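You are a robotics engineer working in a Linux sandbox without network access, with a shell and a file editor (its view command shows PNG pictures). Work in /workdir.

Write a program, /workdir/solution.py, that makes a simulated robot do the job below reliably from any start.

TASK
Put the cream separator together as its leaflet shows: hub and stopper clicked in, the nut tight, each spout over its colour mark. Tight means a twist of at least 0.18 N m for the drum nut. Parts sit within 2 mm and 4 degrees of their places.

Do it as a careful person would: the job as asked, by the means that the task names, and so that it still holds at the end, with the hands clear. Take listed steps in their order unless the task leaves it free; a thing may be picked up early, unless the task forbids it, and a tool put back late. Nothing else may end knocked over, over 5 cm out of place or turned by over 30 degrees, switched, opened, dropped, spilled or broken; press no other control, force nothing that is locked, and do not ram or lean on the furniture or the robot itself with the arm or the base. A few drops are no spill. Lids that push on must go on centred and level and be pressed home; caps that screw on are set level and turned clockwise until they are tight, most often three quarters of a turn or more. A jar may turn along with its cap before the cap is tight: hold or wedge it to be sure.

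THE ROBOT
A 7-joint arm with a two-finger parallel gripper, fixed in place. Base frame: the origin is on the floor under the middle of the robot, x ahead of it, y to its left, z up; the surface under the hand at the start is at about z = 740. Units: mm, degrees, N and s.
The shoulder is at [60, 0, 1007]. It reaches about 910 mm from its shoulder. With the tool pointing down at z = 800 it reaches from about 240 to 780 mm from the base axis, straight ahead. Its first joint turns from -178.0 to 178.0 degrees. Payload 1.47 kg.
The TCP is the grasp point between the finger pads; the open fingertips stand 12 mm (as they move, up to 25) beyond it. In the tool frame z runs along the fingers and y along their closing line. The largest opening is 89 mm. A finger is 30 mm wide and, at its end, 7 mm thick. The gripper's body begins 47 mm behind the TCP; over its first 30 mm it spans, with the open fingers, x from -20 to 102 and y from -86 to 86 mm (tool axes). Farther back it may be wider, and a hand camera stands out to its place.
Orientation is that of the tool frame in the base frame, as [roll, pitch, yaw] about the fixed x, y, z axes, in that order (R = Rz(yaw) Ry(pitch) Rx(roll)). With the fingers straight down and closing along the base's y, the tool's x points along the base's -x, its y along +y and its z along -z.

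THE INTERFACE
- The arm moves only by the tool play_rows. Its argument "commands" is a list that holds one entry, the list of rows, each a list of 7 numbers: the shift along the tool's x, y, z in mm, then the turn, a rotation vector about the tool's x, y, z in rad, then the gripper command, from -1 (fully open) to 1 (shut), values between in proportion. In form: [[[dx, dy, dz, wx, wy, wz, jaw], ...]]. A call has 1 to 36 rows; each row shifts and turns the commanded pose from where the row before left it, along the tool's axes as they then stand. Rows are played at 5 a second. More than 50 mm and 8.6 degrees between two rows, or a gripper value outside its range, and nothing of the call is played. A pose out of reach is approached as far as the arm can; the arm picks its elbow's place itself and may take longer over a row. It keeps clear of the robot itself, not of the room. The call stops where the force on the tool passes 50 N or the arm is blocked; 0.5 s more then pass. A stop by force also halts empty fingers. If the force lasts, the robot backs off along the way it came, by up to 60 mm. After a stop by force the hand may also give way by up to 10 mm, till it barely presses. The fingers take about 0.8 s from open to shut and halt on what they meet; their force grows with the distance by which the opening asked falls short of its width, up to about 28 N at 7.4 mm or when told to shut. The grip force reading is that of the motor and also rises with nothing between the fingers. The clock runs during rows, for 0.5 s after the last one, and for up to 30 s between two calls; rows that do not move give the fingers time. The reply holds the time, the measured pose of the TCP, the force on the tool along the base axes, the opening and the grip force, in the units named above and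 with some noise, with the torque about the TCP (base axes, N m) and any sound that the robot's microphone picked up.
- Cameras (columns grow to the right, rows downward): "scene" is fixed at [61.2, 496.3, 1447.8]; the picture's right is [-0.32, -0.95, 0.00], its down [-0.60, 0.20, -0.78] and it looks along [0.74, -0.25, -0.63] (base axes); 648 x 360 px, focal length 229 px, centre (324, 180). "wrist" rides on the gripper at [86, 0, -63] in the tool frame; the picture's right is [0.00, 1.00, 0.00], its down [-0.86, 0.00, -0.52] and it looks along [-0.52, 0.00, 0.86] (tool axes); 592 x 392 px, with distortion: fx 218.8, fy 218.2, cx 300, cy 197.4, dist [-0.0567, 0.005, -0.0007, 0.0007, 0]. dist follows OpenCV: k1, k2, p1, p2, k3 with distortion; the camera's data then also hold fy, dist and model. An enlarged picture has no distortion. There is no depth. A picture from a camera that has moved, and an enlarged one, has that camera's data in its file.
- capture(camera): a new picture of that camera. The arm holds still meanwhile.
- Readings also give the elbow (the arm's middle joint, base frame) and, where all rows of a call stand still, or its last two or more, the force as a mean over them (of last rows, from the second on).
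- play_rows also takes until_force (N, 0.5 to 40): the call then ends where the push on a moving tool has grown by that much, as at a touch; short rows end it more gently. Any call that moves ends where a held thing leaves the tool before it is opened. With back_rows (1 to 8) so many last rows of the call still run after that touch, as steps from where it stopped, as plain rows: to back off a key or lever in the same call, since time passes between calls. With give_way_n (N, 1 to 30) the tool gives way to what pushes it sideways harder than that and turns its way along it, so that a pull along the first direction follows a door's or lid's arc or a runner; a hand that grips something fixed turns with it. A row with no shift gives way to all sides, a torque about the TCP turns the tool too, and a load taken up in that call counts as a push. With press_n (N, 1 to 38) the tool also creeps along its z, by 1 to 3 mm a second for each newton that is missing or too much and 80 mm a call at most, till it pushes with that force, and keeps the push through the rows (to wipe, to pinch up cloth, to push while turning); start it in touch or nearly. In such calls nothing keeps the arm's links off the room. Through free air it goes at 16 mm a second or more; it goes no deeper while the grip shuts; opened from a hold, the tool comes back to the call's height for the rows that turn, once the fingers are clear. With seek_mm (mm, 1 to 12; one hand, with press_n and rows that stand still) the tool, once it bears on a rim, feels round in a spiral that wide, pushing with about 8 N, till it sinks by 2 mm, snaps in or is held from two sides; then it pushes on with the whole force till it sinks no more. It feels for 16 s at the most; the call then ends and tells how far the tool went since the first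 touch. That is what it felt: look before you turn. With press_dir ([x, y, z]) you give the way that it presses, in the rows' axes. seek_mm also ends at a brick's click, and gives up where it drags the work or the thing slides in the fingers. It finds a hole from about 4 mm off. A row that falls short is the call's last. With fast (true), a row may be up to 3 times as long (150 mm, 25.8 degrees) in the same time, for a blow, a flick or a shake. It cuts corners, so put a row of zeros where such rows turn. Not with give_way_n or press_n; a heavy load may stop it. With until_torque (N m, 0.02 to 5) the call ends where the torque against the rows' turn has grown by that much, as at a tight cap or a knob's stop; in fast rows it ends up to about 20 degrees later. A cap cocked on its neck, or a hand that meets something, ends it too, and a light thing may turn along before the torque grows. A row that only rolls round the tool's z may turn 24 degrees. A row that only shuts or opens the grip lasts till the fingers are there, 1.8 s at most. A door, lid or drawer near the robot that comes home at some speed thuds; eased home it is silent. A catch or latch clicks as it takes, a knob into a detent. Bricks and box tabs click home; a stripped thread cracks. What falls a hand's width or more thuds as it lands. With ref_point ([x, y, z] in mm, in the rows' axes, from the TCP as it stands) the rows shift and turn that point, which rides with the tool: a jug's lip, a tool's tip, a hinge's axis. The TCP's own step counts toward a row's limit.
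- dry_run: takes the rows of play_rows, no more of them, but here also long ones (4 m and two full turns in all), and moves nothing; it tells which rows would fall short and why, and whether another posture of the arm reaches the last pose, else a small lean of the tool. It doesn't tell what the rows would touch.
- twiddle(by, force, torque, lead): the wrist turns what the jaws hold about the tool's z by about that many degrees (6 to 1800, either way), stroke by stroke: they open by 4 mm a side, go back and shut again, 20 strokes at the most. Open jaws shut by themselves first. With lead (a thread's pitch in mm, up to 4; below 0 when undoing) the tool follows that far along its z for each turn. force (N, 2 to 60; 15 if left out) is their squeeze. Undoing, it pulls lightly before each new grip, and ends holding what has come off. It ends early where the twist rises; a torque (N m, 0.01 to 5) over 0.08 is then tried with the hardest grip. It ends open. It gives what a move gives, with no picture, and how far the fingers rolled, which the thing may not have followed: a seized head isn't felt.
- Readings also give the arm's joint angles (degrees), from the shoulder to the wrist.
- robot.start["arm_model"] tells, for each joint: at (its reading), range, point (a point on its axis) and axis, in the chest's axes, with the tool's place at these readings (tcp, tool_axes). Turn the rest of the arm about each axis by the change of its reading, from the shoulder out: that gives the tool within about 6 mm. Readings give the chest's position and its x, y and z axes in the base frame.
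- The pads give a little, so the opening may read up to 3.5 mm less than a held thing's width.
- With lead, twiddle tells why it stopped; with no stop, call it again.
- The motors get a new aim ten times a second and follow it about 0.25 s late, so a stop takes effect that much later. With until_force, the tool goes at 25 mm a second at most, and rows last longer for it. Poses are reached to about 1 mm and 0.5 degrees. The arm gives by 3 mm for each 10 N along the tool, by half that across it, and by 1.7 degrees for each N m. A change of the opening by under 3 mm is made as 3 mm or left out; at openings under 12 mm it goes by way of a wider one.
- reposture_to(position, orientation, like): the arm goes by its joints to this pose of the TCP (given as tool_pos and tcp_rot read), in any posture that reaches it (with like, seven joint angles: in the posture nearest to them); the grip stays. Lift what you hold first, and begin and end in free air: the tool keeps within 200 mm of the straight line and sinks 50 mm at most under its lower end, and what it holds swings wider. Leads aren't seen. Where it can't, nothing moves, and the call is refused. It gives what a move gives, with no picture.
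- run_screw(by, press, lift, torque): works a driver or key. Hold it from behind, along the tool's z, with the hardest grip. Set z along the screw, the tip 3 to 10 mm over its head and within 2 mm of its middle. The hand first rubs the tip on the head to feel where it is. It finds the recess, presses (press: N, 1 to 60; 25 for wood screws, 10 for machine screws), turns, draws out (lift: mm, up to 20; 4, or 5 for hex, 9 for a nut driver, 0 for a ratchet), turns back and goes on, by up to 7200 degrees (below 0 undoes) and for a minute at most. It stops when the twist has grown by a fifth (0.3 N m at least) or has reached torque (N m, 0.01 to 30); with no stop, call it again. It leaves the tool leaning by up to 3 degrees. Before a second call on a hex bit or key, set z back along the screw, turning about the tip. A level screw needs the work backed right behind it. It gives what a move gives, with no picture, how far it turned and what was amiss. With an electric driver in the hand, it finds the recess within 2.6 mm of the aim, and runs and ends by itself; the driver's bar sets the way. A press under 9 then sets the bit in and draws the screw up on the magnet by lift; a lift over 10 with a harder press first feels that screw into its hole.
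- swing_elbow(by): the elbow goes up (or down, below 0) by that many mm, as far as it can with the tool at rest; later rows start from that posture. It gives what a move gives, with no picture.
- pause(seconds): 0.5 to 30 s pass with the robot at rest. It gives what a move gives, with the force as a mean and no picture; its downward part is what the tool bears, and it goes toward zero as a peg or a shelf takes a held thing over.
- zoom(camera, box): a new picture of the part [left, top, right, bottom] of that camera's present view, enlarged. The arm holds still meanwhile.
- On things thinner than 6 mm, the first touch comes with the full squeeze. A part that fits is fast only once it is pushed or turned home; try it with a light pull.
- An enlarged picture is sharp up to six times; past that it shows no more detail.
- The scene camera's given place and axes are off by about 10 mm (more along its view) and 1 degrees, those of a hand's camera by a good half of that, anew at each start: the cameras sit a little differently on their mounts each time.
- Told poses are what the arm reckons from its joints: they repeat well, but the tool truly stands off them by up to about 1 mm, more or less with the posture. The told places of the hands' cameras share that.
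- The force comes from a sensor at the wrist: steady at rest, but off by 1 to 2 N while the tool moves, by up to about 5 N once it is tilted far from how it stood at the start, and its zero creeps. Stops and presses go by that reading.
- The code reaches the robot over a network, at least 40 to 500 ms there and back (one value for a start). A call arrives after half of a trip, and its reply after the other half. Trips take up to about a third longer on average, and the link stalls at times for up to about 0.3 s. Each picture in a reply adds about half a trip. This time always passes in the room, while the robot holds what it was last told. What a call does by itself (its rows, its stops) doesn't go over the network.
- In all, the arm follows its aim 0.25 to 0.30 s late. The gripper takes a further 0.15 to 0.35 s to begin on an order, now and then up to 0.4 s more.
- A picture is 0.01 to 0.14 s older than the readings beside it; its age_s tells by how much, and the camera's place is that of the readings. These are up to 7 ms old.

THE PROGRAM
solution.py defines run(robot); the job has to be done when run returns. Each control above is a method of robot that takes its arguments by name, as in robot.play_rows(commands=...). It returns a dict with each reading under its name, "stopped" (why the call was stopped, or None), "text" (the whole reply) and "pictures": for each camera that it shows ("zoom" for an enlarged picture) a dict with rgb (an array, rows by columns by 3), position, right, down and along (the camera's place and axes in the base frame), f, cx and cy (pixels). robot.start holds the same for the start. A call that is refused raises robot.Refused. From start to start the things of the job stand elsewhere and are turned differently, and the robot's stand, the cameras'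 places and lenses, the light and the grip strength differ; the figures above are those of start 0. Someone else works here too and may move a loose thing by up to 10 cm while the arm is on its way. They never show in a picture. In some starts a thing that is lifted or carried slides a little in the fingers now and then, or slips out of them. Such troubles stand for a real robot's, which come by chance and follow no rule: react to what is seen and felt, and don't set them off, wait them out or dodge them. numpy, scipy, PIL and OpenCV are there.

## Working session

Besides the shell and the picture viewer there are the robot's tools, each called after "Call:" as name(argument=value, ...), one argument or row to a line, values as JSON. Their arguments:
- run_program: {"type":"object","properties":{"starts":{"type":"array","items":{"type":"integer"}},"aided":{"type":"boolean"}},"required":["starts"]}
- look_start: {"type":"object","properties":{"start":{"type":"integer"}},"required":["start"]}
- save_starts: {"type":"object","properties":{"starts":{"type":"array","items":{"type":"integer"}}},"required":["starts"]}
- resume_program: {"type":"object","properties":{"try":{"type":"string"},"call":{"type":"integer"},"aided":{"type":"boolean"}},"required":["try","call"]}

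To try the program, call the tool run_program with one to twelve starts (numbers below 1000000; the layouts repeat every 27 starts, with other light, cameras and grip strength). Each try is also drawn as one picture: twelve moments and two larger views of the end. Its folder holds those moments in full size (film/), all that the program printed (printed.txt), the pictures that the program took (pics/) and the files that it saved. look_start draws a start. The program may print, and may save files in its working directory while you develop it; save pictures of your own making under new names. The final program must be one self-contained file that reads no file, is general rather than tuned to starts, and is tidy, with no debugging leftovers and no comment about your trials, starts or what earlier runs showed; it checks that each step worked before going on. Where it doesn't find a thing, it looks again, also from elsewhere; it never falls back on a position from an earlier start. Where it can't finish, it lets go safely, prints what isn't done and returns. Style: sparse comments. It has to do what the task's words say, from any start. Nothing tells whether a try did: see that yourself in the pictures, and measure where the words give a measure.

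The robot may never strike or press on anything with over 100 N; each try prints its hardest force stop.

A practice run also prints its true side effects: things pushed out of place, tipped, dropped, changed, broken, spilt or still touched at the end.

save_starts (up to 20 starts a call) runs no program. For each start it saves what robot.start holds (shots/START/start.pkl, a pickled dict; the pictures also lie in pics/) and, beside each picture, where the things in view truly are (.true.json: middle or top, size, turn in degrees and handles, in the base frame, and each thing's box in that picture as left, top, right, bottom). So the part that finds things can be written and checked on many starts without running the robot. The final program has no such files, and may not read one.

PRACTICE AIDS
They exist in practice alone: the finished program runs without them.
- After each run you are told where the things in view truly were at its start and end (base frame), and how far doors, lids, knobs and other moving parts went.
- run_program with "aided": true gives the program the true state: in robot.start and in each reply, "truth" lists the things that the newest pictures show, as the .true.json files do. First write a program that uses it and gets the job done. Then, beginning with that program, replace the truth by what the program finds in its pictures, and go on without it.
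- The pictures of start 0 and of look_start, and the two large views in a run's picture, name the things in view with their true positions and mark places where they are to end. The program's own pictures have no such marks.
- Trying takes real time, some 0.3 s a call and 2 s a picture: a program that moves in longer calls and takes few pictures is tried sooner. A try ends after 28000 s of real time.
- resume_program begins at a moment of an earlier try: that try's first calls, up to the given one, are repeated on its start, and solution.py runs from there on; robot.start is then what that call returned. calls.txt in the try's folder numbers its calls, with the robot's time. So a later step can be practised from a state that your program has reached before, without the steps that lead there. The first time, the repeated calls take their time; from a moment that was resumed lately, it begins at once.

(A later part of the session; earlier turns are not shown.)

```bash
cd /workdir && sed -n 276,315p src/i_job.py; cat src/g_grips.py src/f_arm.py
```

```text
        """Sees the held part and the tower in one picture."""
        shape, pose = self.held
        view = self.photo(np.vstack([(self.arm.pose * pose)(shape.cloud), around(self.scene.base.p + UP * max(height, 96), 62)]))
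        self.sight_held(view)
        return self.place_tower([view], others=[(shape, self.arm.pose * self.held.pose)])

    def viewpoint(self, over):
        """A pose near the one over the tower from which the hand and its load do not hide the tower's rim."""
        shape, place = self.scene.ring
        rim = around(self.scene.base(place((0, 0, shape.height))), shape.girth[-2])
        back = unit(over.R @ self.camera.mount.R[:, 1] * [1, 1, 0])
        poses = [over.shifted(back * d) for d in range(0, 151, 25)]
        costs = [12 * (1 - self.in_sight(pose, rim)) ** 2 + norm(pose.p - over.p) / 40 for pose in poses]
        return poses[np.argmin(costs + .3 * np.minimum(self.kinematics.reach(poses)[1], 99))]

    def carry_over(self, height):
        """Brings the held part over the tower; returns how far above its seat it then is."""
        scene, shape = self.scene, self.held.shape
        above = 26 if shape in (FLOAT, STOPPER) else max(scene.top - height + 12, 22)
        checked = False
        for _ in range(4):
            before = self.held.pose
            goal, _ = self.best_seat(shape, self.grip, before.inverse(), self.seats(shape, height), Room(scene))
            if goal is None:
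                break
            self.travel(self.viewpoint(goal.shifted(UP * (above + 25))))
            if not self.sight(height) and not checked:
                self.gauge()
                checked = True
            elif angle(before.axis, self.held.pose.axis) < 6:
                return above
        self.lay_down()
        raise Mishap(f'the {shape.name} lay badly in the fingers')

    def line_up(self, height, above):
        """Looks and corrects until the held part is straight over its seat."""
        arm = self.arm
        for looks in range(5):
            goal = self.goal(height).shifted(UP * above)
            off = max(norm(goal.p - arm.pose.p), angle(goal.R.T, arm.pose.R.T).max())


# ---------------------------------------------------------------- ways to take a part

class Grip(NamedTuple):
    radius: float     # of the point between the pads
    height: float     # of that point over the part's base
    reaches: tuple    # how far the finger ends may go beyond that point
    width: float
    slack: float      # how much wider the fingers come in
    lean: float       # the most that the hand may lean about the closing line
    cost: float = 0.

    @property
    def opening(self):
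        return self.width + self.slack

    @property
    def parting(self):
        """The opening at which the part is let go."""
        return 14. if self.shallow and self.radius else self.width + 8

    @property
    def shallow(self):
        """So low a rim that the fingers have to go right down to the surface."""
        return self.reaches[-1] <= 3


RIM = Grip(0, 2, (6, 4, 2), 50, 8, 12)
GRIPS = {
    HUB: [Grip(0, 52, (14, 9, 6), 18, 16, 80), Grip(0, 68, (9,), 16, 16, 80, 1), Grip(0, 42, (9, 6), 18, 16, 80, 4)],
    GASKET: [Grip(26.7, 3, (3,), 8.8, 7.2, 0)],
    DISC: [RIM, Grip(0, 2, (4, 2), 50, 8, 40, 8)],
    NECKED: [RIM, Grip(0, 22, (3.5,), 24.6, 10, 20, 2)],
    HOOD: [Grip(0, 22, (15, 10), 62, 12, 40), Grip(0, 51, (5.5,), 35, 10, 20, 2)],
    NUT: [Grip(0, 9, (7, 5), 34, 10, 36)],
    SKIM: [Grip(55.2, 36, (20, 16, 12), 4.6, 16, 30)],
    CREAM: [Grip(55.2, 36, (20, 14), 4.6, 16, 30)],
    CHAMBER: [Grip(55.2, 26, (14,), 4.6, 16, 48)],
    FLOAT: [Grip(0, 12, (5,), 48, 10, 36)],
    BOWL: [Grip(0, 21, (9,), 21.6, 14, 16), Grip(77.8, 60, (11,), 4.5, 16, 36, 3)],
    STOPPER: [Grip(0, 60, (9, 6.5, 4.5), 22, 12, 72), Grip(0, 32, (6, 4), 10.4, 14, 0, 5)],
}


class Grasp(NamedTuple):
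    grip: Grip
    tool: Pose        # in the part's frame
    reach: float
    cost: float


def grasps(thing):
    """All the ways to take the thing as it lies."""
    up = thing.pose.R[2]
    lying = abs(up[2]) < .6
    if not lying:
        up = UP * np.sign(up[2])
    found = []
    for grip in GRIPS[thing.shape]:
        if lying:
            turns = [bearing(up) + 90 + roll for roll in (0, -12, 12, -24, 24, -36, 36)]
            leans = [side * lean for lean in range(30, 151, 6) for side in (-1, 1)]
        else:
            turns = range(0, 360 if grip.radius else 180, 15)
            leans = [lean + 180 * (up[2] < 0) for lean in np.arange(-80, 81, 4) if abs(lean) <= grip.lean
                     and (abs(lean) < 10 or lean % 8 == 0 or abs(lean) > grip.lean - 4)]
        for yaw, lean, flip, reach in product(turns, leans, (0, 180), grip.reaches):
            R = tool_down(yaw - 90, lean) @ turn(UP, flip)
            slope = np.arctan2(-R[:, 0] @ up, -R[:, 2] @ up)
            if abs(slope) > np.radians(62):
                continue
            sine, cosine = max(abs(np.sin(slope)), 1e-6), np.cos(slope)
            side = np.clip(15 - reach * (1 - .6 * cosine) / sine, 0, 10)
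            if grip.shallow:
                side = np.clip(15 - (reach - 1.7) / sine, 0, 13.5)
            depth = (reach - (15 - side) * sine) / cosine
            pad = np.array([np.sign(slope) * side, 0, finger_tip(grip.width) - depth])
            cost = grip.cost + (np.degrees(slope) / (40 if lying else .45 * grip.lean + 6)) ** 2
            cost += 1.5 * grip.reaches.index(reach) + (abs(R[:, 1] @ up) / .3) ** 2
            found.append(Grasp(grip, Pose(heading(yaw) * grip.radius + UP * grip.height - R @ pad, R), reach, cost))
    return found


def cheapest(costs, extra):
    """The index with the least sum of cost and extra(index), working out few extras; None if all are infinite."""
    best, least = None, np.inf
    for i in np.argsort(costs):
        if costs[i] >= least:
            break
        total = costs[i] + extra(i)
        if total < least:
            best, least = i, total
    return best, least


def crowding(gap, least, ample):
    return np.inf if gap < least else 8 * max(1 - (gap - least) / (ample - least), 0) ** 2


# ---------------------------------------------------------------- the arm

FULLY_OPEN = 88.8


class Kinematics:
    """The arm's joints, for telling beforehand which poses it reaches."""

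    def __init__(self, start):
        model = start['arm_model']
        self.rest, self.limits = np.radians(model['at']), np.radians(model['range'])
        self.points, self.axes = np.array(model['point']) + start['chest position'], unit(model['axis'])
        self.tool = reported_pose(start)
        self.cross = np.cross(np.eye(3)[None], self.axes[:, None])
        self.shoulder = self.points[0]

    def forward(self, q):
        R, t = np.tile(np.eye(3), (len(q), 1, 1)), np.zeros((len(q), 3))
        points, axes = [], []
        for point, axis, K, a in zip(self.points, self.axes, self.cross, (q - self.rest).T[..., None, None]):
            points.append(R @ point + t)
            axes.append(R @ axis)
            R = R @ (np.eye(3) + np.sin(a) * K + (1 - np.cos(a)) * (K @ K))
            t = points[-1] - R @ point
        return R @ self.tool.p + t, R @ self.tool.R, np.stack(points, 1), np.stack(axes, 1)

    def solve(self, p, R, q=None):
        """Joint angles for the poses, elbow up, and how ill each suits the arm (inf: out of reach)."""
        p, R = np.reshape(p, (-1, 3)), np.reshape(R, (-1, 3, 3))
        fresh = q is None
        if fresh:
            q = np.tile(np.radians([0., 10, 0, 100, 0, 80, 0]), (len(p), 1))
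            q[:, 0] = np.radians(bearing(p - 240 * R[:, :, 2] - self.shoulder))
            q[:, 6] = q[:, 0] - np.arctan2(R[:, 1, 0] + R[:, 0, 1], R[:, 0, 0] - R[:, 1, 1])
        q, free = np.array(q, float).reshape(-1, 7), [0, 1, 3, 4, 5, 6]
        for _ in range(24):
            now, axes_now, points, axes = self.forward(q)
            error = np.c_[p - now, 250 * rotvec(R @ axes_now.transpose(0, 2, 1))]
            J = np.concatenate([np.cross(axes, now[:, None] - points), 250 * axes], 2)[:, free]
            step = np.linalg.solve(J @ J.transpose(0, 2, 1) + 100 * np.eye(6), J @ error[..., None])[..., 0]
            q[:, free] += step * np.minimum(1, .4 / (np.abs(step).max(1, keepdims=True) + 1e-9))
            q[:, :6] = np.clip(q[:, :6], *self.limits[:6].T)
        if fresh:
            q[:, 6] = np.radians(wrap(np.degrees(q[:, 6])))
        a = np.degrees(q)
        strain = sum(np.maximum(x, 0) ** 2 for x in (
            (np.abs(a[:, 6]) - 135) / 22, (a[:, 3] - 128) / 14, (35 - a[:, 3]) / 15, (np.abs(a[:, 4]) - 70) / 30,
            (22 - a[:, 5]) / 12, (a[:, 5] - 125) / 20, (190 - norm((points[:, 4] - self.shoulder)[:, :2])) / 50))
        return q, np.where((norm(error) < 1) & (np.abs(a[:, 6]) < 168), strain, np.inf)

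    def reach(self, poses):
        return self.solve([pose.p for pose in poses], [pose.R for pose in poses])

    def links(self, q):
        return self.forward(q[None])[2][0]


class Arm:
    def __init__(self, robot):
        self.robot = robot
        self.kinematics = Kinematics(robot.start)
        self.jaw, self.clicks, self.offset = -1., 0, Pose()
        self.note(robot.start)

    def note(self, reply):
        pose, self.opening = reported_pose(reply), reply['grip_width']
        self.aim = self.pose = Pose(pose.p + self.offset.p, self.offset.R @ pose.R)
        self.joints = np.radians(reply['joint angles'])
        self.force = np.array(reply.get('mean force', reply['wrist_force']), float)
        self.twist = reply['wrist_torque'][2]
        self.stopped = reply['stopped']
        self.clicks += any(line.startswith('heard') and ('snap' in line or 'click' in line)
                           for line in reply['text'].splitlines())

    def rows(self, poses, step, degrees=8.):
        rows, here = [], self.aim
        for pose in poses:
            twist = rotvec(here.R.T @ pose.R)
            count = int(max(norm(pose.p - here.p) / step, np.degrees(norm(twist)) / degrees)) + 1
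            for i in range(count):
                shift = (pose.p - here.p) @ here.R @ spin(twist * i / count) / count
                rows.append([*shift, *twist / count, self.jaw])
            here = pose
        return rows

    def play(self, rows, **options):
        """Plays the rows; tells whether they ran to their end."""
        for i in range(0, len(rows), 36):
            part, aim = np.array(rows[i:i + 36], float), self.aim
            self.note(self.robot.play_rows(commands=[part.tolist()], **options))
            if self.stopped:
                break
            for row in part:
                aim = aim * Pose(row[:3], spin(row[3:6]))
            # Rows go on from the commanded pose, which the measured one only scatters about.
            off, twist = self.pose.p - aim.p, rotvec(self.pose.R @ aim.R.T)
            if norm(off) < 2.2 and np.degrees(norm(twist)) < 1:
                share = .3 * (np.abs(part[:, :3]).sum() > 2)
                self.aim = Pose(aim.p + share * off, spin(share * twist) @ aim.R)
        return not self.stopped

    def move(self, *poses, step=20.):
        return self.play(self.rows(poses, step))

    def shift(self, d):
        return self.move(self.aim.shifted(d), step=10.)

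    def trim(self, pose):
        """The joints scatter a little at each move: steps on until they happen to stand very near the pose."""
        for _ in range(12):
            off = pose.p - self.pose.p
            if norm(off[:2]) < .35 and abs(off[2]) < .8:
                break
            self.play([[*(.5 * off @ self.pose.R), 0, 0, 0, self.jaw]])

    def ease_off(self, direction, slowly, then):
        """Moves along a direction, slowly at first."""
        near, far = (self.aim.shifted(direction * d) for d in (slowly, then))
        self.play(self.rows([near], slowly / 4) + self.rows([far], 10.))

    def feel(self, *poses, force=3., step=2.):
        """Moves slowly until the tool meets something; tells whether it did."""
        return not self.play(self.rows(poses, step, 2.), until_force=force)

    def rest(self, rows=1, **options):
        self.play([[0, 0, 0, 0, 0, 0, self.jaw]] * rows, **options)

    def grip(self, opening):
        self.jaw = float(np.clip(1 - 2 * opening / FULLY_OPEN, -1, 1))
        for _ in range(3):
            self.rest()
            if not self.stopped:
                break

    def jump(self, pose, joints):
        angles = Rotation.from_matrix(pose.R).as_euler('xyz', degrees=True)
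        try:
            self.note(self.robot.reposture_to(
                position=pose.p.tolist(), orientation=angles.tolist(), like=np.degrees(joints).tolist()))
        except self.robot.Refused:
            return False
        return not self.stopped
```

```bash
cd /workdir && cat src/h_worker.py src/e_scene.py
```

```text
# ---------------------------------------------------------------- moving about and looking

class Mishap(Exception):
    """Something is not as it was taken to be; the step can be tried again."""


class Stuck(Exception):
    """The job can't go on."""


def slant(toward, degrees):
    """A direction that points down, tipped toward a bearing."""
    return heading(toward) * np.sin(np.radians(degrees)) - UP * np.cos(np.radians(degrees))


def around(centre, reach, height=0.):
    return centre + np.vstack([heading(np.arange(0, 360, 30.)) * reach + UP * z for z in (0, height)])


class Worker:
    def __init__(self, robot):
        self.robot, self.arm, self.camera = robot, Arm(robot), Camera(robot.start)
        self.kinematics = self.arm.kinematics
        self.scene = Scene(self.kinematics.shoulder)
        self.held, self.grip, self.shots = None, None, []

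    def azimuth(self, point):
        return bearing(point - self.scene.shoulder)

    def effort(self, poses, *others):
        """Joint angles for the poses and what it costs to get there, and to the poses beside them."""
        q, cost = self.kinematics.reach(poses)
        cost = cost + np.abs(q - self.arm.joints) @ [.5, .2, 0, .2, .3, .3, .35]
        for beside in others:
            cost += .5 * self.kinematics.solve([b.p for b in beside], [b.R for b in beside], q)[1]
        return q, cost

    def choose(self, poses, costs=0., least=20., ample=45., opening=None):
        room = Room(self.scene)
        q, effort = self.effort(poses)
        best, _ = cheapest(costs + effort, lambda i: crowding(min(room.gaps(
            poses[i], opening or self.arm.opening, self.held, self.kinematics.links(q[i]))), least, ample))
        if best is None:
            raise Mishap('there is no room for the hand')
        return poses[best]

    def check_hold(self):
        if self.held and self.arm.opening < .45 * self.grip.width:
            shape, self.held = self.held.shape, None
            raise Mishap(f'the {shape.name} slipped out of the fingers')

    def route(self, goal):
        """A way to the goal on which the joints turn evenly, raised where it passes over things."""
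        arm, room = self.arm, Room(self.scene)
        end = self.kinematics.reach([goal])[0][0]
        count = int(max(norm(goal.p - arm.pose.p) / 25, np.abs(end - arm.joints)[4:].max() / .13,
                        abs(wrap(self.azimuth(goal.p) - self.azimuth(arm.pose.p))) / 3)) + 2
        t = np.linspace(0, 1, count)[:, None]
        q = arm.joints + t * (end - arm.joints)
        p, R, links, _ = self.kinematics.forward(q)
        sag = np.linspace(arm.pose.p[2], goal.p[2], count) - p[:, 2]
        p += ((1 - t) * (arm.pose.p - p[0]) + t * (goal.p - p[-1])) * [1, 1, 0] + UP * sag[:, None]
        R[0], R[-1] = arm.pose.R, goal.R

        def gap(i, lift=0):
            return min(room.gaps(Pose(p[i] + UP * lift, R[i]), arm.opening, self.held, links[i] + UP * (sag[i] + lift)))

        way = np.r_[0, np.cumsum(norm(np.diff(p, axis=0)) + 100 * norm(np.diff(R[..., 0], axis=0)))]
        need = np.minimum(np.minimum(gap(0) + .3 * way, gap(-1) + .3 * (way[-1] - way)), 26) - 1
        lifts = np.array([next((lift for lift in range(0, 330, 15) if gap(i, lift) >= need[i]), 0) for i in range(count)])
        last = gap(-1)
        z = np.pad(np.where(lifts > 0, p[:, 2] + lifts, 0), 1)
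        z = np.maximum(p[:, 2], np.max([z[:-2], z[1:-1], z[2:]], 0))
        p[:, 2] = np.minimum(np.maximum.accumulate(z), np.maximum.accumulate(z[::-1])[::-1])
        for _ in range(5):
            far = ~np.isfinite(self.kinematics.solve(p, R, q)[1]) & (norm((p - self.scene.shoulder)[:, :2]) > 550)
            if not far.any():
                break
            p[far] -= 10 * heading(self.azimuth(p[far]))
        return [Pose(*pose) for pose in zip(p, R)] + [goal], end, last

    def travel(self, goal):
        arm = self.arm
        for attempt in range(4):
            path, joints, gap = self.route(goal)
            path.reverse()
            slow = 1
            while gap < 35 and slow < len(path) and norm(path[slow].p - goal.p) < 35 - gap:
                slow += 1
            if gap >= 35:
                arm.move(*path[::-1], step=36.)
            elif arm.move(*path[:slow - 1:-1], step=36.):
                arm.feel(*path[slow - 1::-1], force=8., step=5.)
            self.check_hold()
            off = max(norm(arm.pose.p - goal.p), 2 * angle(arm.pose.R.T, goal.R.T).max())
            if off < 3:
                return
            if arm.stopped and 'force' in arm.stopped:
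                arm.shift(UP * 30)
                raise Mishap('the hand met something on its way')
            if attempt and arm.shift(UP * 80):
                arm.jump(goal.shifted(UP * 80), joints)
        raise Mishap('the arm does not get there')

    def photo(self, points=None):
        height, width = self.camera.picture['rgb'].shape[:2]
        box = [0, 0, width, height] if points is None else self.camera.box(self.arm.pose, points)
        view = View(self.robot.zoom(camera='wrist', box=box)['pictures']['zoom'], self.camera, self.arm.opening)
        self.shots.append((self.arm.pose, view.told))
        return view

    def in_sight(self, tool, points):
        """The share of the points that the camera would see from that pose of the tool."""
        eye, load = tool * self.camera.mount, tool * self.held.pose
        x, y, z = eye.local(points).T
        hidden = boxes_block(hand_boxes(self.arm.opening)[:13], tool.local(points), self.camera.mount.p)
        hidden |= self.held.shape.blocks(load.local(points), load.local(eye.p))
        return np.mean((np.abs(x) < 1.1 * z) & (np.abs(y) < .8 * z) & ~hidden)

    def look(self, points, along, distance=270., aim=(0, -.2), yaw=None):
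        """Brings the camera to see the points along about that direction, and takes a picture."""
        target, poses, costs = (points.min(0) + points.max(0)) / 2, [], []
        while self.held and aim[1] > -.65 and not self.in_sight(Pose(), self.camera.mount([[0, 300 * aim[1] + 60, 300]])):
            aim = 0, aim[1] - .15
        for turned, pitch, more in product(range(0, 360, 15), range(-30, 70, 10), (0, 50, 110)):
            R = tool_down(turned, pitch)
            eye = Pose(R=R) * self.camera.mount
            ray = eye.R @ unit([*aim, 1])
            poses.append(Pose(target - (distance + more) * ray - eye.p, R))
            costs.append((angle(ray, along) / 8) ** 2 + more / 20 + (0 if yaw is None else (wrap(turned - yaw) / 20) ** 2))
            for shape, pose in self.scene.tower[::4]:
                if norm((pose.p - target)[:2]) > 90:
                    line = np.linspace(target, target - distance * ray, 12)
                    costs[-1] += 3 * np.any((norm((line - pose.p)[:, :2]) < 90) & (line[:, 2] < pose.p[2] + shape.height))
        if not self.held and self.arm.jaw > -1:
            self.arm.grip(FULLY_OPEN)
        self.travel(self.choose(poses, np.array(costs), 35., 60.))
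        return self.photo(points)

    def scan(self, spots, sides=(-70, 70), reach=125.):
        views = []
        for side in sides:
            views += [self.look(around(spot, reach, 30), slant(self.azimuth(spot) + side, 20)) for spot in spots]
            spots = spots[::-1]
        return views

    def sweep(self, azimuths, height):
        """Wide pictures of the table, looking out from the robot."""
        views = []
        for azimuth in sorted(azimuths, key=lambda azimuth: abs(azimuth - self.azimuth(self.arm.pose.p))):
            pose = Pose(at_height(self.scene.shoulder, height) + 450 * heading(azimuth), tool_down(azimuth, 36))
            if self.arm.jump(pose, self.kinematics.reach([pose])[0][0]):
                views.append(self.photo())
        return views

    def get_bearings(self):
        """Finds the boards and the housing, and on the housing the camera's true place."""
        scene, views = self.scene, []
        grid, overview = level_grid(at_height(scene.shoulder, MAT), 800), SceneView(self.robot.start, self.camera)
        green = grid[colour_share('green', [overview], grid, 9) > .5]
        middle = self.azimuth(np.vstack([green, self.arm.pose.p]).mean(0))
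        for spread, height in (24, 1030), (12, 1075), (32, 1060):
            views += self.sweep([middle - spread, middle, middle + spread], height)
            views += self.sweep([self.azimuth(board.p) for board in find_boards(views, scene.shoulder)], height + 20)
            boards = find_boards(views, scene.shoulder)
            if boards:
                grid = level_grid(at_height((boards[0].p + boards[1].p) / 2, TABLE + 4), 400, 6.)
                found = [thing for view in views for thing in detect([HOUSING], [view], grid)]
                if found:
                    break
        else:
            raise Stuck('the boards and the housing were not found')
        scene.lay_out(boards, views)
        self.align_camera(max(found, key=lambda thing: thing.score * thing.views[0].scale(thing.middle)).pose.p)
        self.arm.offset = self.camera.register(self.shots)
        self.arm.rest()
        scene.lay_out(find_boards(views, scene.shoulder) or boards, views)

    def align_camera(self, spot):
        stations = [(-130, 15, 230, (.45, -.3)), (-80, 25, 200, (-.5, -.25)), (-30, 20, 300, (.7, -.45)),
                    (10, -10, 190, (0, -.1)), (50, 25, 290, (-.7, -.4)), (95, 5, 210, (0, -.45)), (140, 20, 240, (.3, -.1))]
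        sightings = []
        for _ in range(4):
            for yaw, tip, distance, aim in stations:
                yaw += self.azimuth(spot)
                view = self.look(around(at_height(spot, TABLE), 100, 100), slant(yaw + 180, tip), distance, aim, yaw)
                for shape, pose in detect([HOUSING], [view], level_grid(at_height(spot, TABLE + 4), 130)):
                    thing = judge(shape, Pose(pose(shape.middle) - shape.middle), [view], slack=(20, 20, 20, 1))
                    sightings.append((view, view.pose.local(thing.pose((0, 0, 90)))))
                    spot = thing.pose.p
            stations.reverse()
            if len(sightings) >= 6:
                spot, errors = calibrate(self.camera, sightings[-9:])
                far = [view for (view, _), error in zip(sightings[-9:], errors) if error < 1.5]
                if len(far) > .8 * len(errors) and self.align_closely(spot, far):
                    return
        raise Stuck('the housing could not be measured')

    def align_closely(self, spot, far):
        """Adds views from as near as the work is done; tells whether the housing stood still for them."""
        near = []
        for yaw in (-135, -45, 45, 135)[::1 if self.arm.joints[6] > 0 else -1]:
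            self.travel(Pose(spot + UP * 130, tool_down(self.azimuth(spot) + yaw)))
            near.append(self.photo(around(spot + UP * 90, 62)))
        self.scene.base = Pose(refine_camera(self.camera, far + near, spot))
        return all(judge(HOUSING, self.scene.base, [view], (), 1., (.2, .2, .2, .1)).score > .25 for view in near)

    def survey(self, shapes, sides=(-70, 70), rests=None):
        """Looks over the whole table for the shapes; takes what it finds as the loose things."""
        scene = self.scene
        left, right = scene.boards
        spots = [left((x, y, 0)) for x, y in ((-105, -100), (-105, 115), (105, -100), (105, 115))]
        spots += [(left((0, 150, 0)) + right((0, 150, 0))) / 2]
        spots += [right((x, y, 0)) for x, y in ((-95, 110), (-95, -95), (105, 110), (105, -95))]
        views = self.scan(spots, sides)
        scene.boards = find_boards(views, scene.shoulder) or scene.boards
        self.place_tower(views_of(scene.tower[0], views), 8.)
        scene.loose = []
        grid = level_grid(at_height((left.p + right.p) / 2, TABLE + 6), 620)
        scene.loose = detect(shapes, views, grid, scene.others(), rests, scene.on_table(grid))
        scene.unknown_top = None
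        scene.place_boards(views)
        return views

    def search(self, shapes, spot, sides=(-70, 70), rests=None):
        """Looks around a spot for the shapes, and adds what it finds to the loose things."""
        spot = at_height(spot, TABLE + 6)
        grid, views = level_grid(spot, 200), self.scan([spot], sides, 140.)
        found = detect(shapes, views, grid, self.scene.others(), rests, self.scene.on_table(grid))
        self.scene.loose += found
        return found

    def place_tower(self, views, reach=3., others=()):
        """Brings the tower's place up to date; tells whether it showed there."""
        scene = self.scene
        starts = [scene.base] + [scene.base.shifted(heading(a) * reach) for a in range(0, 360, 90) if reach > 3]
        slack = (10, 10, .02, .01, .01) if reach > 3 else (.6, .6, .03, .01, .01)
        pose, share = max((fit(scene.showing, start, views, 3., slack, [*scene.loose, *others]) for start in starts),
                          key=lambda result: result[1])
        if share > .25:
            scene.base = Pose(at_height(pose.p, scene.base.p[2]))
        return share > .25

    def gauge(self, turned=180):
        """Measures the tower's parts across two lines of sight, as that is where a picture is most exact."""
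        scene = self.scene
        for _ in range(3):
            toward = self.azimuth(scene.base.p) + turned
            sides = sorted((toward - 45, toward + 45), key=lambda side: heading(side) @ self.arm.pose.p)
            views = [self.look(around(scene.base.p, 85, scene.top), slant(side, 38), 200 + scene.top / 2) for side in sides]
            if self.place_tower(views) and self.place_parts(views) and self.place_parts(views):
                return views
            self.find_tower()
        raise Stuck('the housing could not be measured')

    def place_parts(self, views):
        scene, things, moves = self.scene, self.scene.others(), []
        across = np.array([unit(np.cross(UP, view.pose.p - scene.base.p)) for view in views])
        for thing in things[len(scene.loose):]:
            fits = [judge(*thing, [view], [t for t in things if t is not thing], 2.5, (2, 2, .02, .01)) for view in views]
            seen = np.sum([found.pose.p - thing.pose.p for found in fits] * across, 1)
            sure = min(found.score for found in fits) > .17
            moves.append(np.linalg.solve(across.T @ across + .02 * np.eye(3), seen @ across) if sure else None)
        if moves[0] is None:
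            return False
        scene.base = scene.base.shifted(moves[0])
        for (shape, place), move in zip(scene.showing, moves):
            if shape in ROAMING and move is not None:
                place.p += move - moves[0]
        return True

    def find_tower(self):
        """Looks for the housing afresh, with all that is on it."""
        scene = self.scene
        spot, top = scene.base.p, scene.top
        for side in (180, 90, -90, 0):
            view = self.look(around(spot, 170, top), slant(self.azimuth(spot) + side, 15), 330.)
            shape, place = max(scene.showing, key=lambda part: (part[0].radius > 50, part[1].p[2]))
            for guess in guesses(shape, [view], level_grid(spot + place.p + UP * 4, 150), (0,), 3):
                scene.base = Pose(at_height(guess.middle, spot[2]), scene.base.R)
                if self.place_tower([view], 8.):
                    return
            scene.base = Pose(spot, scene.base.R)
        raise Stuck('the housing is no longer to be found')


# ---------------------------------------------------------------- what is where

class Scene:
    def __init__(self, shoulder):
        self.shoulder = shoulder
        self.boards, self.borders, self.screens, self.loose = [], [], [], []
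        self.base, self.built = None, [(HOUSING, Pose())]
        self.unknown_top = TABLE + 105

    @property
    def tower(self):
        return [Thing(shape, self.base * place) for shape, place in self.built] if self.base else []

    @property
    def pegs(self):
        return [Thing(PEG, board * Pose(p)) for board in self.boards[:1] for p in PEGS]

    @property
    def showing(self):
        """The parts of the tower that are not shut in by others."""
        shapes = {shape for shape, _ in self.built}
        hidden = {GASKET, DISC, NECKED} if HOOD in shapes else set()
        hidden |= {HUB, HOOD, NUT} if CHAMBER in shapes else set()
        hidden |= {FLOAT} if BOWL in shapes else set()
        return [(shape, place) for shape, place in self.built if shape not in hidden]

    @property
    def ring(self):
        """The uppermost of the tower's wide parts."""
        return [(shape, place) for shape, place in self.built if shape.radius > 50][-1]

    @property
    def top(self):
        return max(place.p[2] + shape.height for shape, place in self.built)

    def others(self, but=None):
        standing = [Thing(shape, self.base * place) for shape, place in self.showing] if self.base else []
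        return [thing for thing in self.loose + standing if thing is not but]

    def lay_out(self, boards, views):
        """Takes the boards' places and finds the leaflets behind them and the wall beside them."""
        self.boards = boards
        leaflet, wall = np.array([[(-330, 0, 0), (330, 200, 310)]]), np.array([[(-900, 0, 0), (900, 200, 900)]])
        self.borders = [find_border(board, 0, views) for board in boards] + [find_border(boards[1], -90, views)]
        self.screens = [(border * Pose(R=turn(X_AXIS, -25)), leaflet) for border in self.borders[:2]]
        self.screens.append((self.borders[2], wall))
        self.screens.append((Pose(self.shoulder), np.array([[(-80, -80, -300), (80, 80, 120)]])))

    def place_boards(self, views):
        groups = [(BOARDS[0], Pose()), *((PEG, Pose(p)) for p in PEGS)], [(BOARDS[1], Pose())]
        for i, parts in enumerate(groups):
            pose, share = fit(parts, self.boards[i], views, 5., (6, 6, .02, .01, 2), self.others())
            if share > .2:
                self.boards[i] = pose

    def floors(self):
        table = np.array([[(-2000, -2000, 0), (2000, 2000, self.unknown_top or TABLE)]])
        return [(Pose(), table)] + [(pose, board.bars) for pose, board in zip(self.boards, BOARDS)]

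    def on_table(self, points):
        left, right, side = (border.local(points) for border in self.borders)
        behind = np.where(np.abs(left[..., 0]) < np.abs(right[..., 0]), left[..., 1], right[..., 1]) > 10
        x, y, _ = np.moveaxis(self.boards[0].local(points), -1, 0)
        return ~behind & (side[..., 1] < 10) & (y > -230) & (x > -380)

    def level(self, points):
        """The height of the surface at each point."""
        level = np.full(points.shape[:-1], TABLE)
        for pose, board in zip(self.boards, BOARDS):
            p = pose.local(points)[..., :2]
            for low, high in board.bars:
                level[np.all((p > low[:2]) & (p < high[:2]), -1)] = MAT + high[2]
        return level

    def free_places(self, shape, R):
        """Flat places where the shape has room in that orientation, each with how much."""
        left, right = self.boards
        spots = np.array([left((0, depth, 0)) * (1 - along) + right((0, depth, 0)) * along
                          for along, depth in product(np.linspace(-.2, 1.2, 41), range(-120, 181, 20))])
        foot = np.unique(np.round((shape.cloud - shape.middle) @ R.T * [1, 1, 0] / 8), axis=0) * 8
        under = spots[:, None] + foot + 5 * unit(foot)
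        levels = self.level(under)
        flat = (np.ptp(levels, axis=1) == 0) & (left.local(under)[..., 1].min(1) > -150)
        taken = cKDTree(np.vstack([thing.cloud for thing in self.others() + self.pegs])[:, :2])
        free = np.minimum(taken.query(under[flat, :, :2], distance_upper_bound=45)[0].min(1), 45)
        return [(Pose(at_height(spot - R @ shape.middle, level - shape.lowest(R)), R), gap)
                for spot, level, gap in zip(spots[flat], levels[flat, 0], free) if gap > 6]


class Room:
    """Tells how far the hand, and what it holds, would keep from everything else."""

    def __init__(self, scene, but=None):
        self.points = np.vstack([t.cloud for t in scene.others(but) + scene.pegs] + [np.zeros((0, 3))])
        self.floors, self.screens = scene.floors(), scene.screens

    @staticmethod
    def nearest(points, pose, boxes, far=60):
        p = pose.local(points)
        p = p[np.all((p > boxes[:, 0].min(0) - far) & (p < boxes[:, 1].max(0) + far), 1)]
        return box_distance(p, boxes).min(initial=far)

    def clearance(self, points, measure=height_over):
        return min(measure(pose.local(points), boxes).min() for pose, boxes in self.floors)

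    def floor(self, tool, opening):
        """How far the finger ends would keep above the surfaces."""
        return self.clearance(tool(finger_ends(opening)))

    def grounded(self, thing, ray):
        """The thing's pose, moved along the line of sight so that it neither sinks into a surface nor hovers."""
        cloud = thing.cloud
        height = self.clearance(cloud, box_distance) + .5
        if height > 0 and len(self.points) and cKDTree(self.points).query(cloud)[0].min() < 5 + height:
            return thing.pose
        return thing.pose.shifted(-ray * (height - np.clip(height, -.5, .5)) * (abs(height) < 5) / max(ray[2], .5))

    def gaps(self, tool, opening, held=None, links=None):
        """The gap to things and the gap to the surfaces beneath."""
        boxes = hand_boxes(opening)
        outline = tool(np.vstack([corners(boxes).reshape(-1, 3), finger_ends(opening)]))
        gap = self.nearest(self.points, tool, boxes)
        if held:
            outline = np.vstack([outline, (tool * held.pose)(held.shape.cloud[::3])])
            gap = min(gap, self.nearest(self.points, tool * held.pose, held.shape.bounds))
        if links is not None:
            forearm = np.vstack([np.linspace(links[3], links[5], 7), links[6]])
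            tall = self.points[self.points[:, 2] > forearm[:, 2].min() - 130][::4]
            gap = min(gap, norm(tall[:, None] - forearm).min(initial=200) - 65, forearm[:, 2].min() - MAT - 65,
                      *(self.nearest(forearm, *screen, 130) - 60 for screen in self.screens[:3]))
        gap = min([gap] + [self.nearest(outline, *screen) - 3 for screen in self.screens])
        return gap, self.clearance(outline)
```

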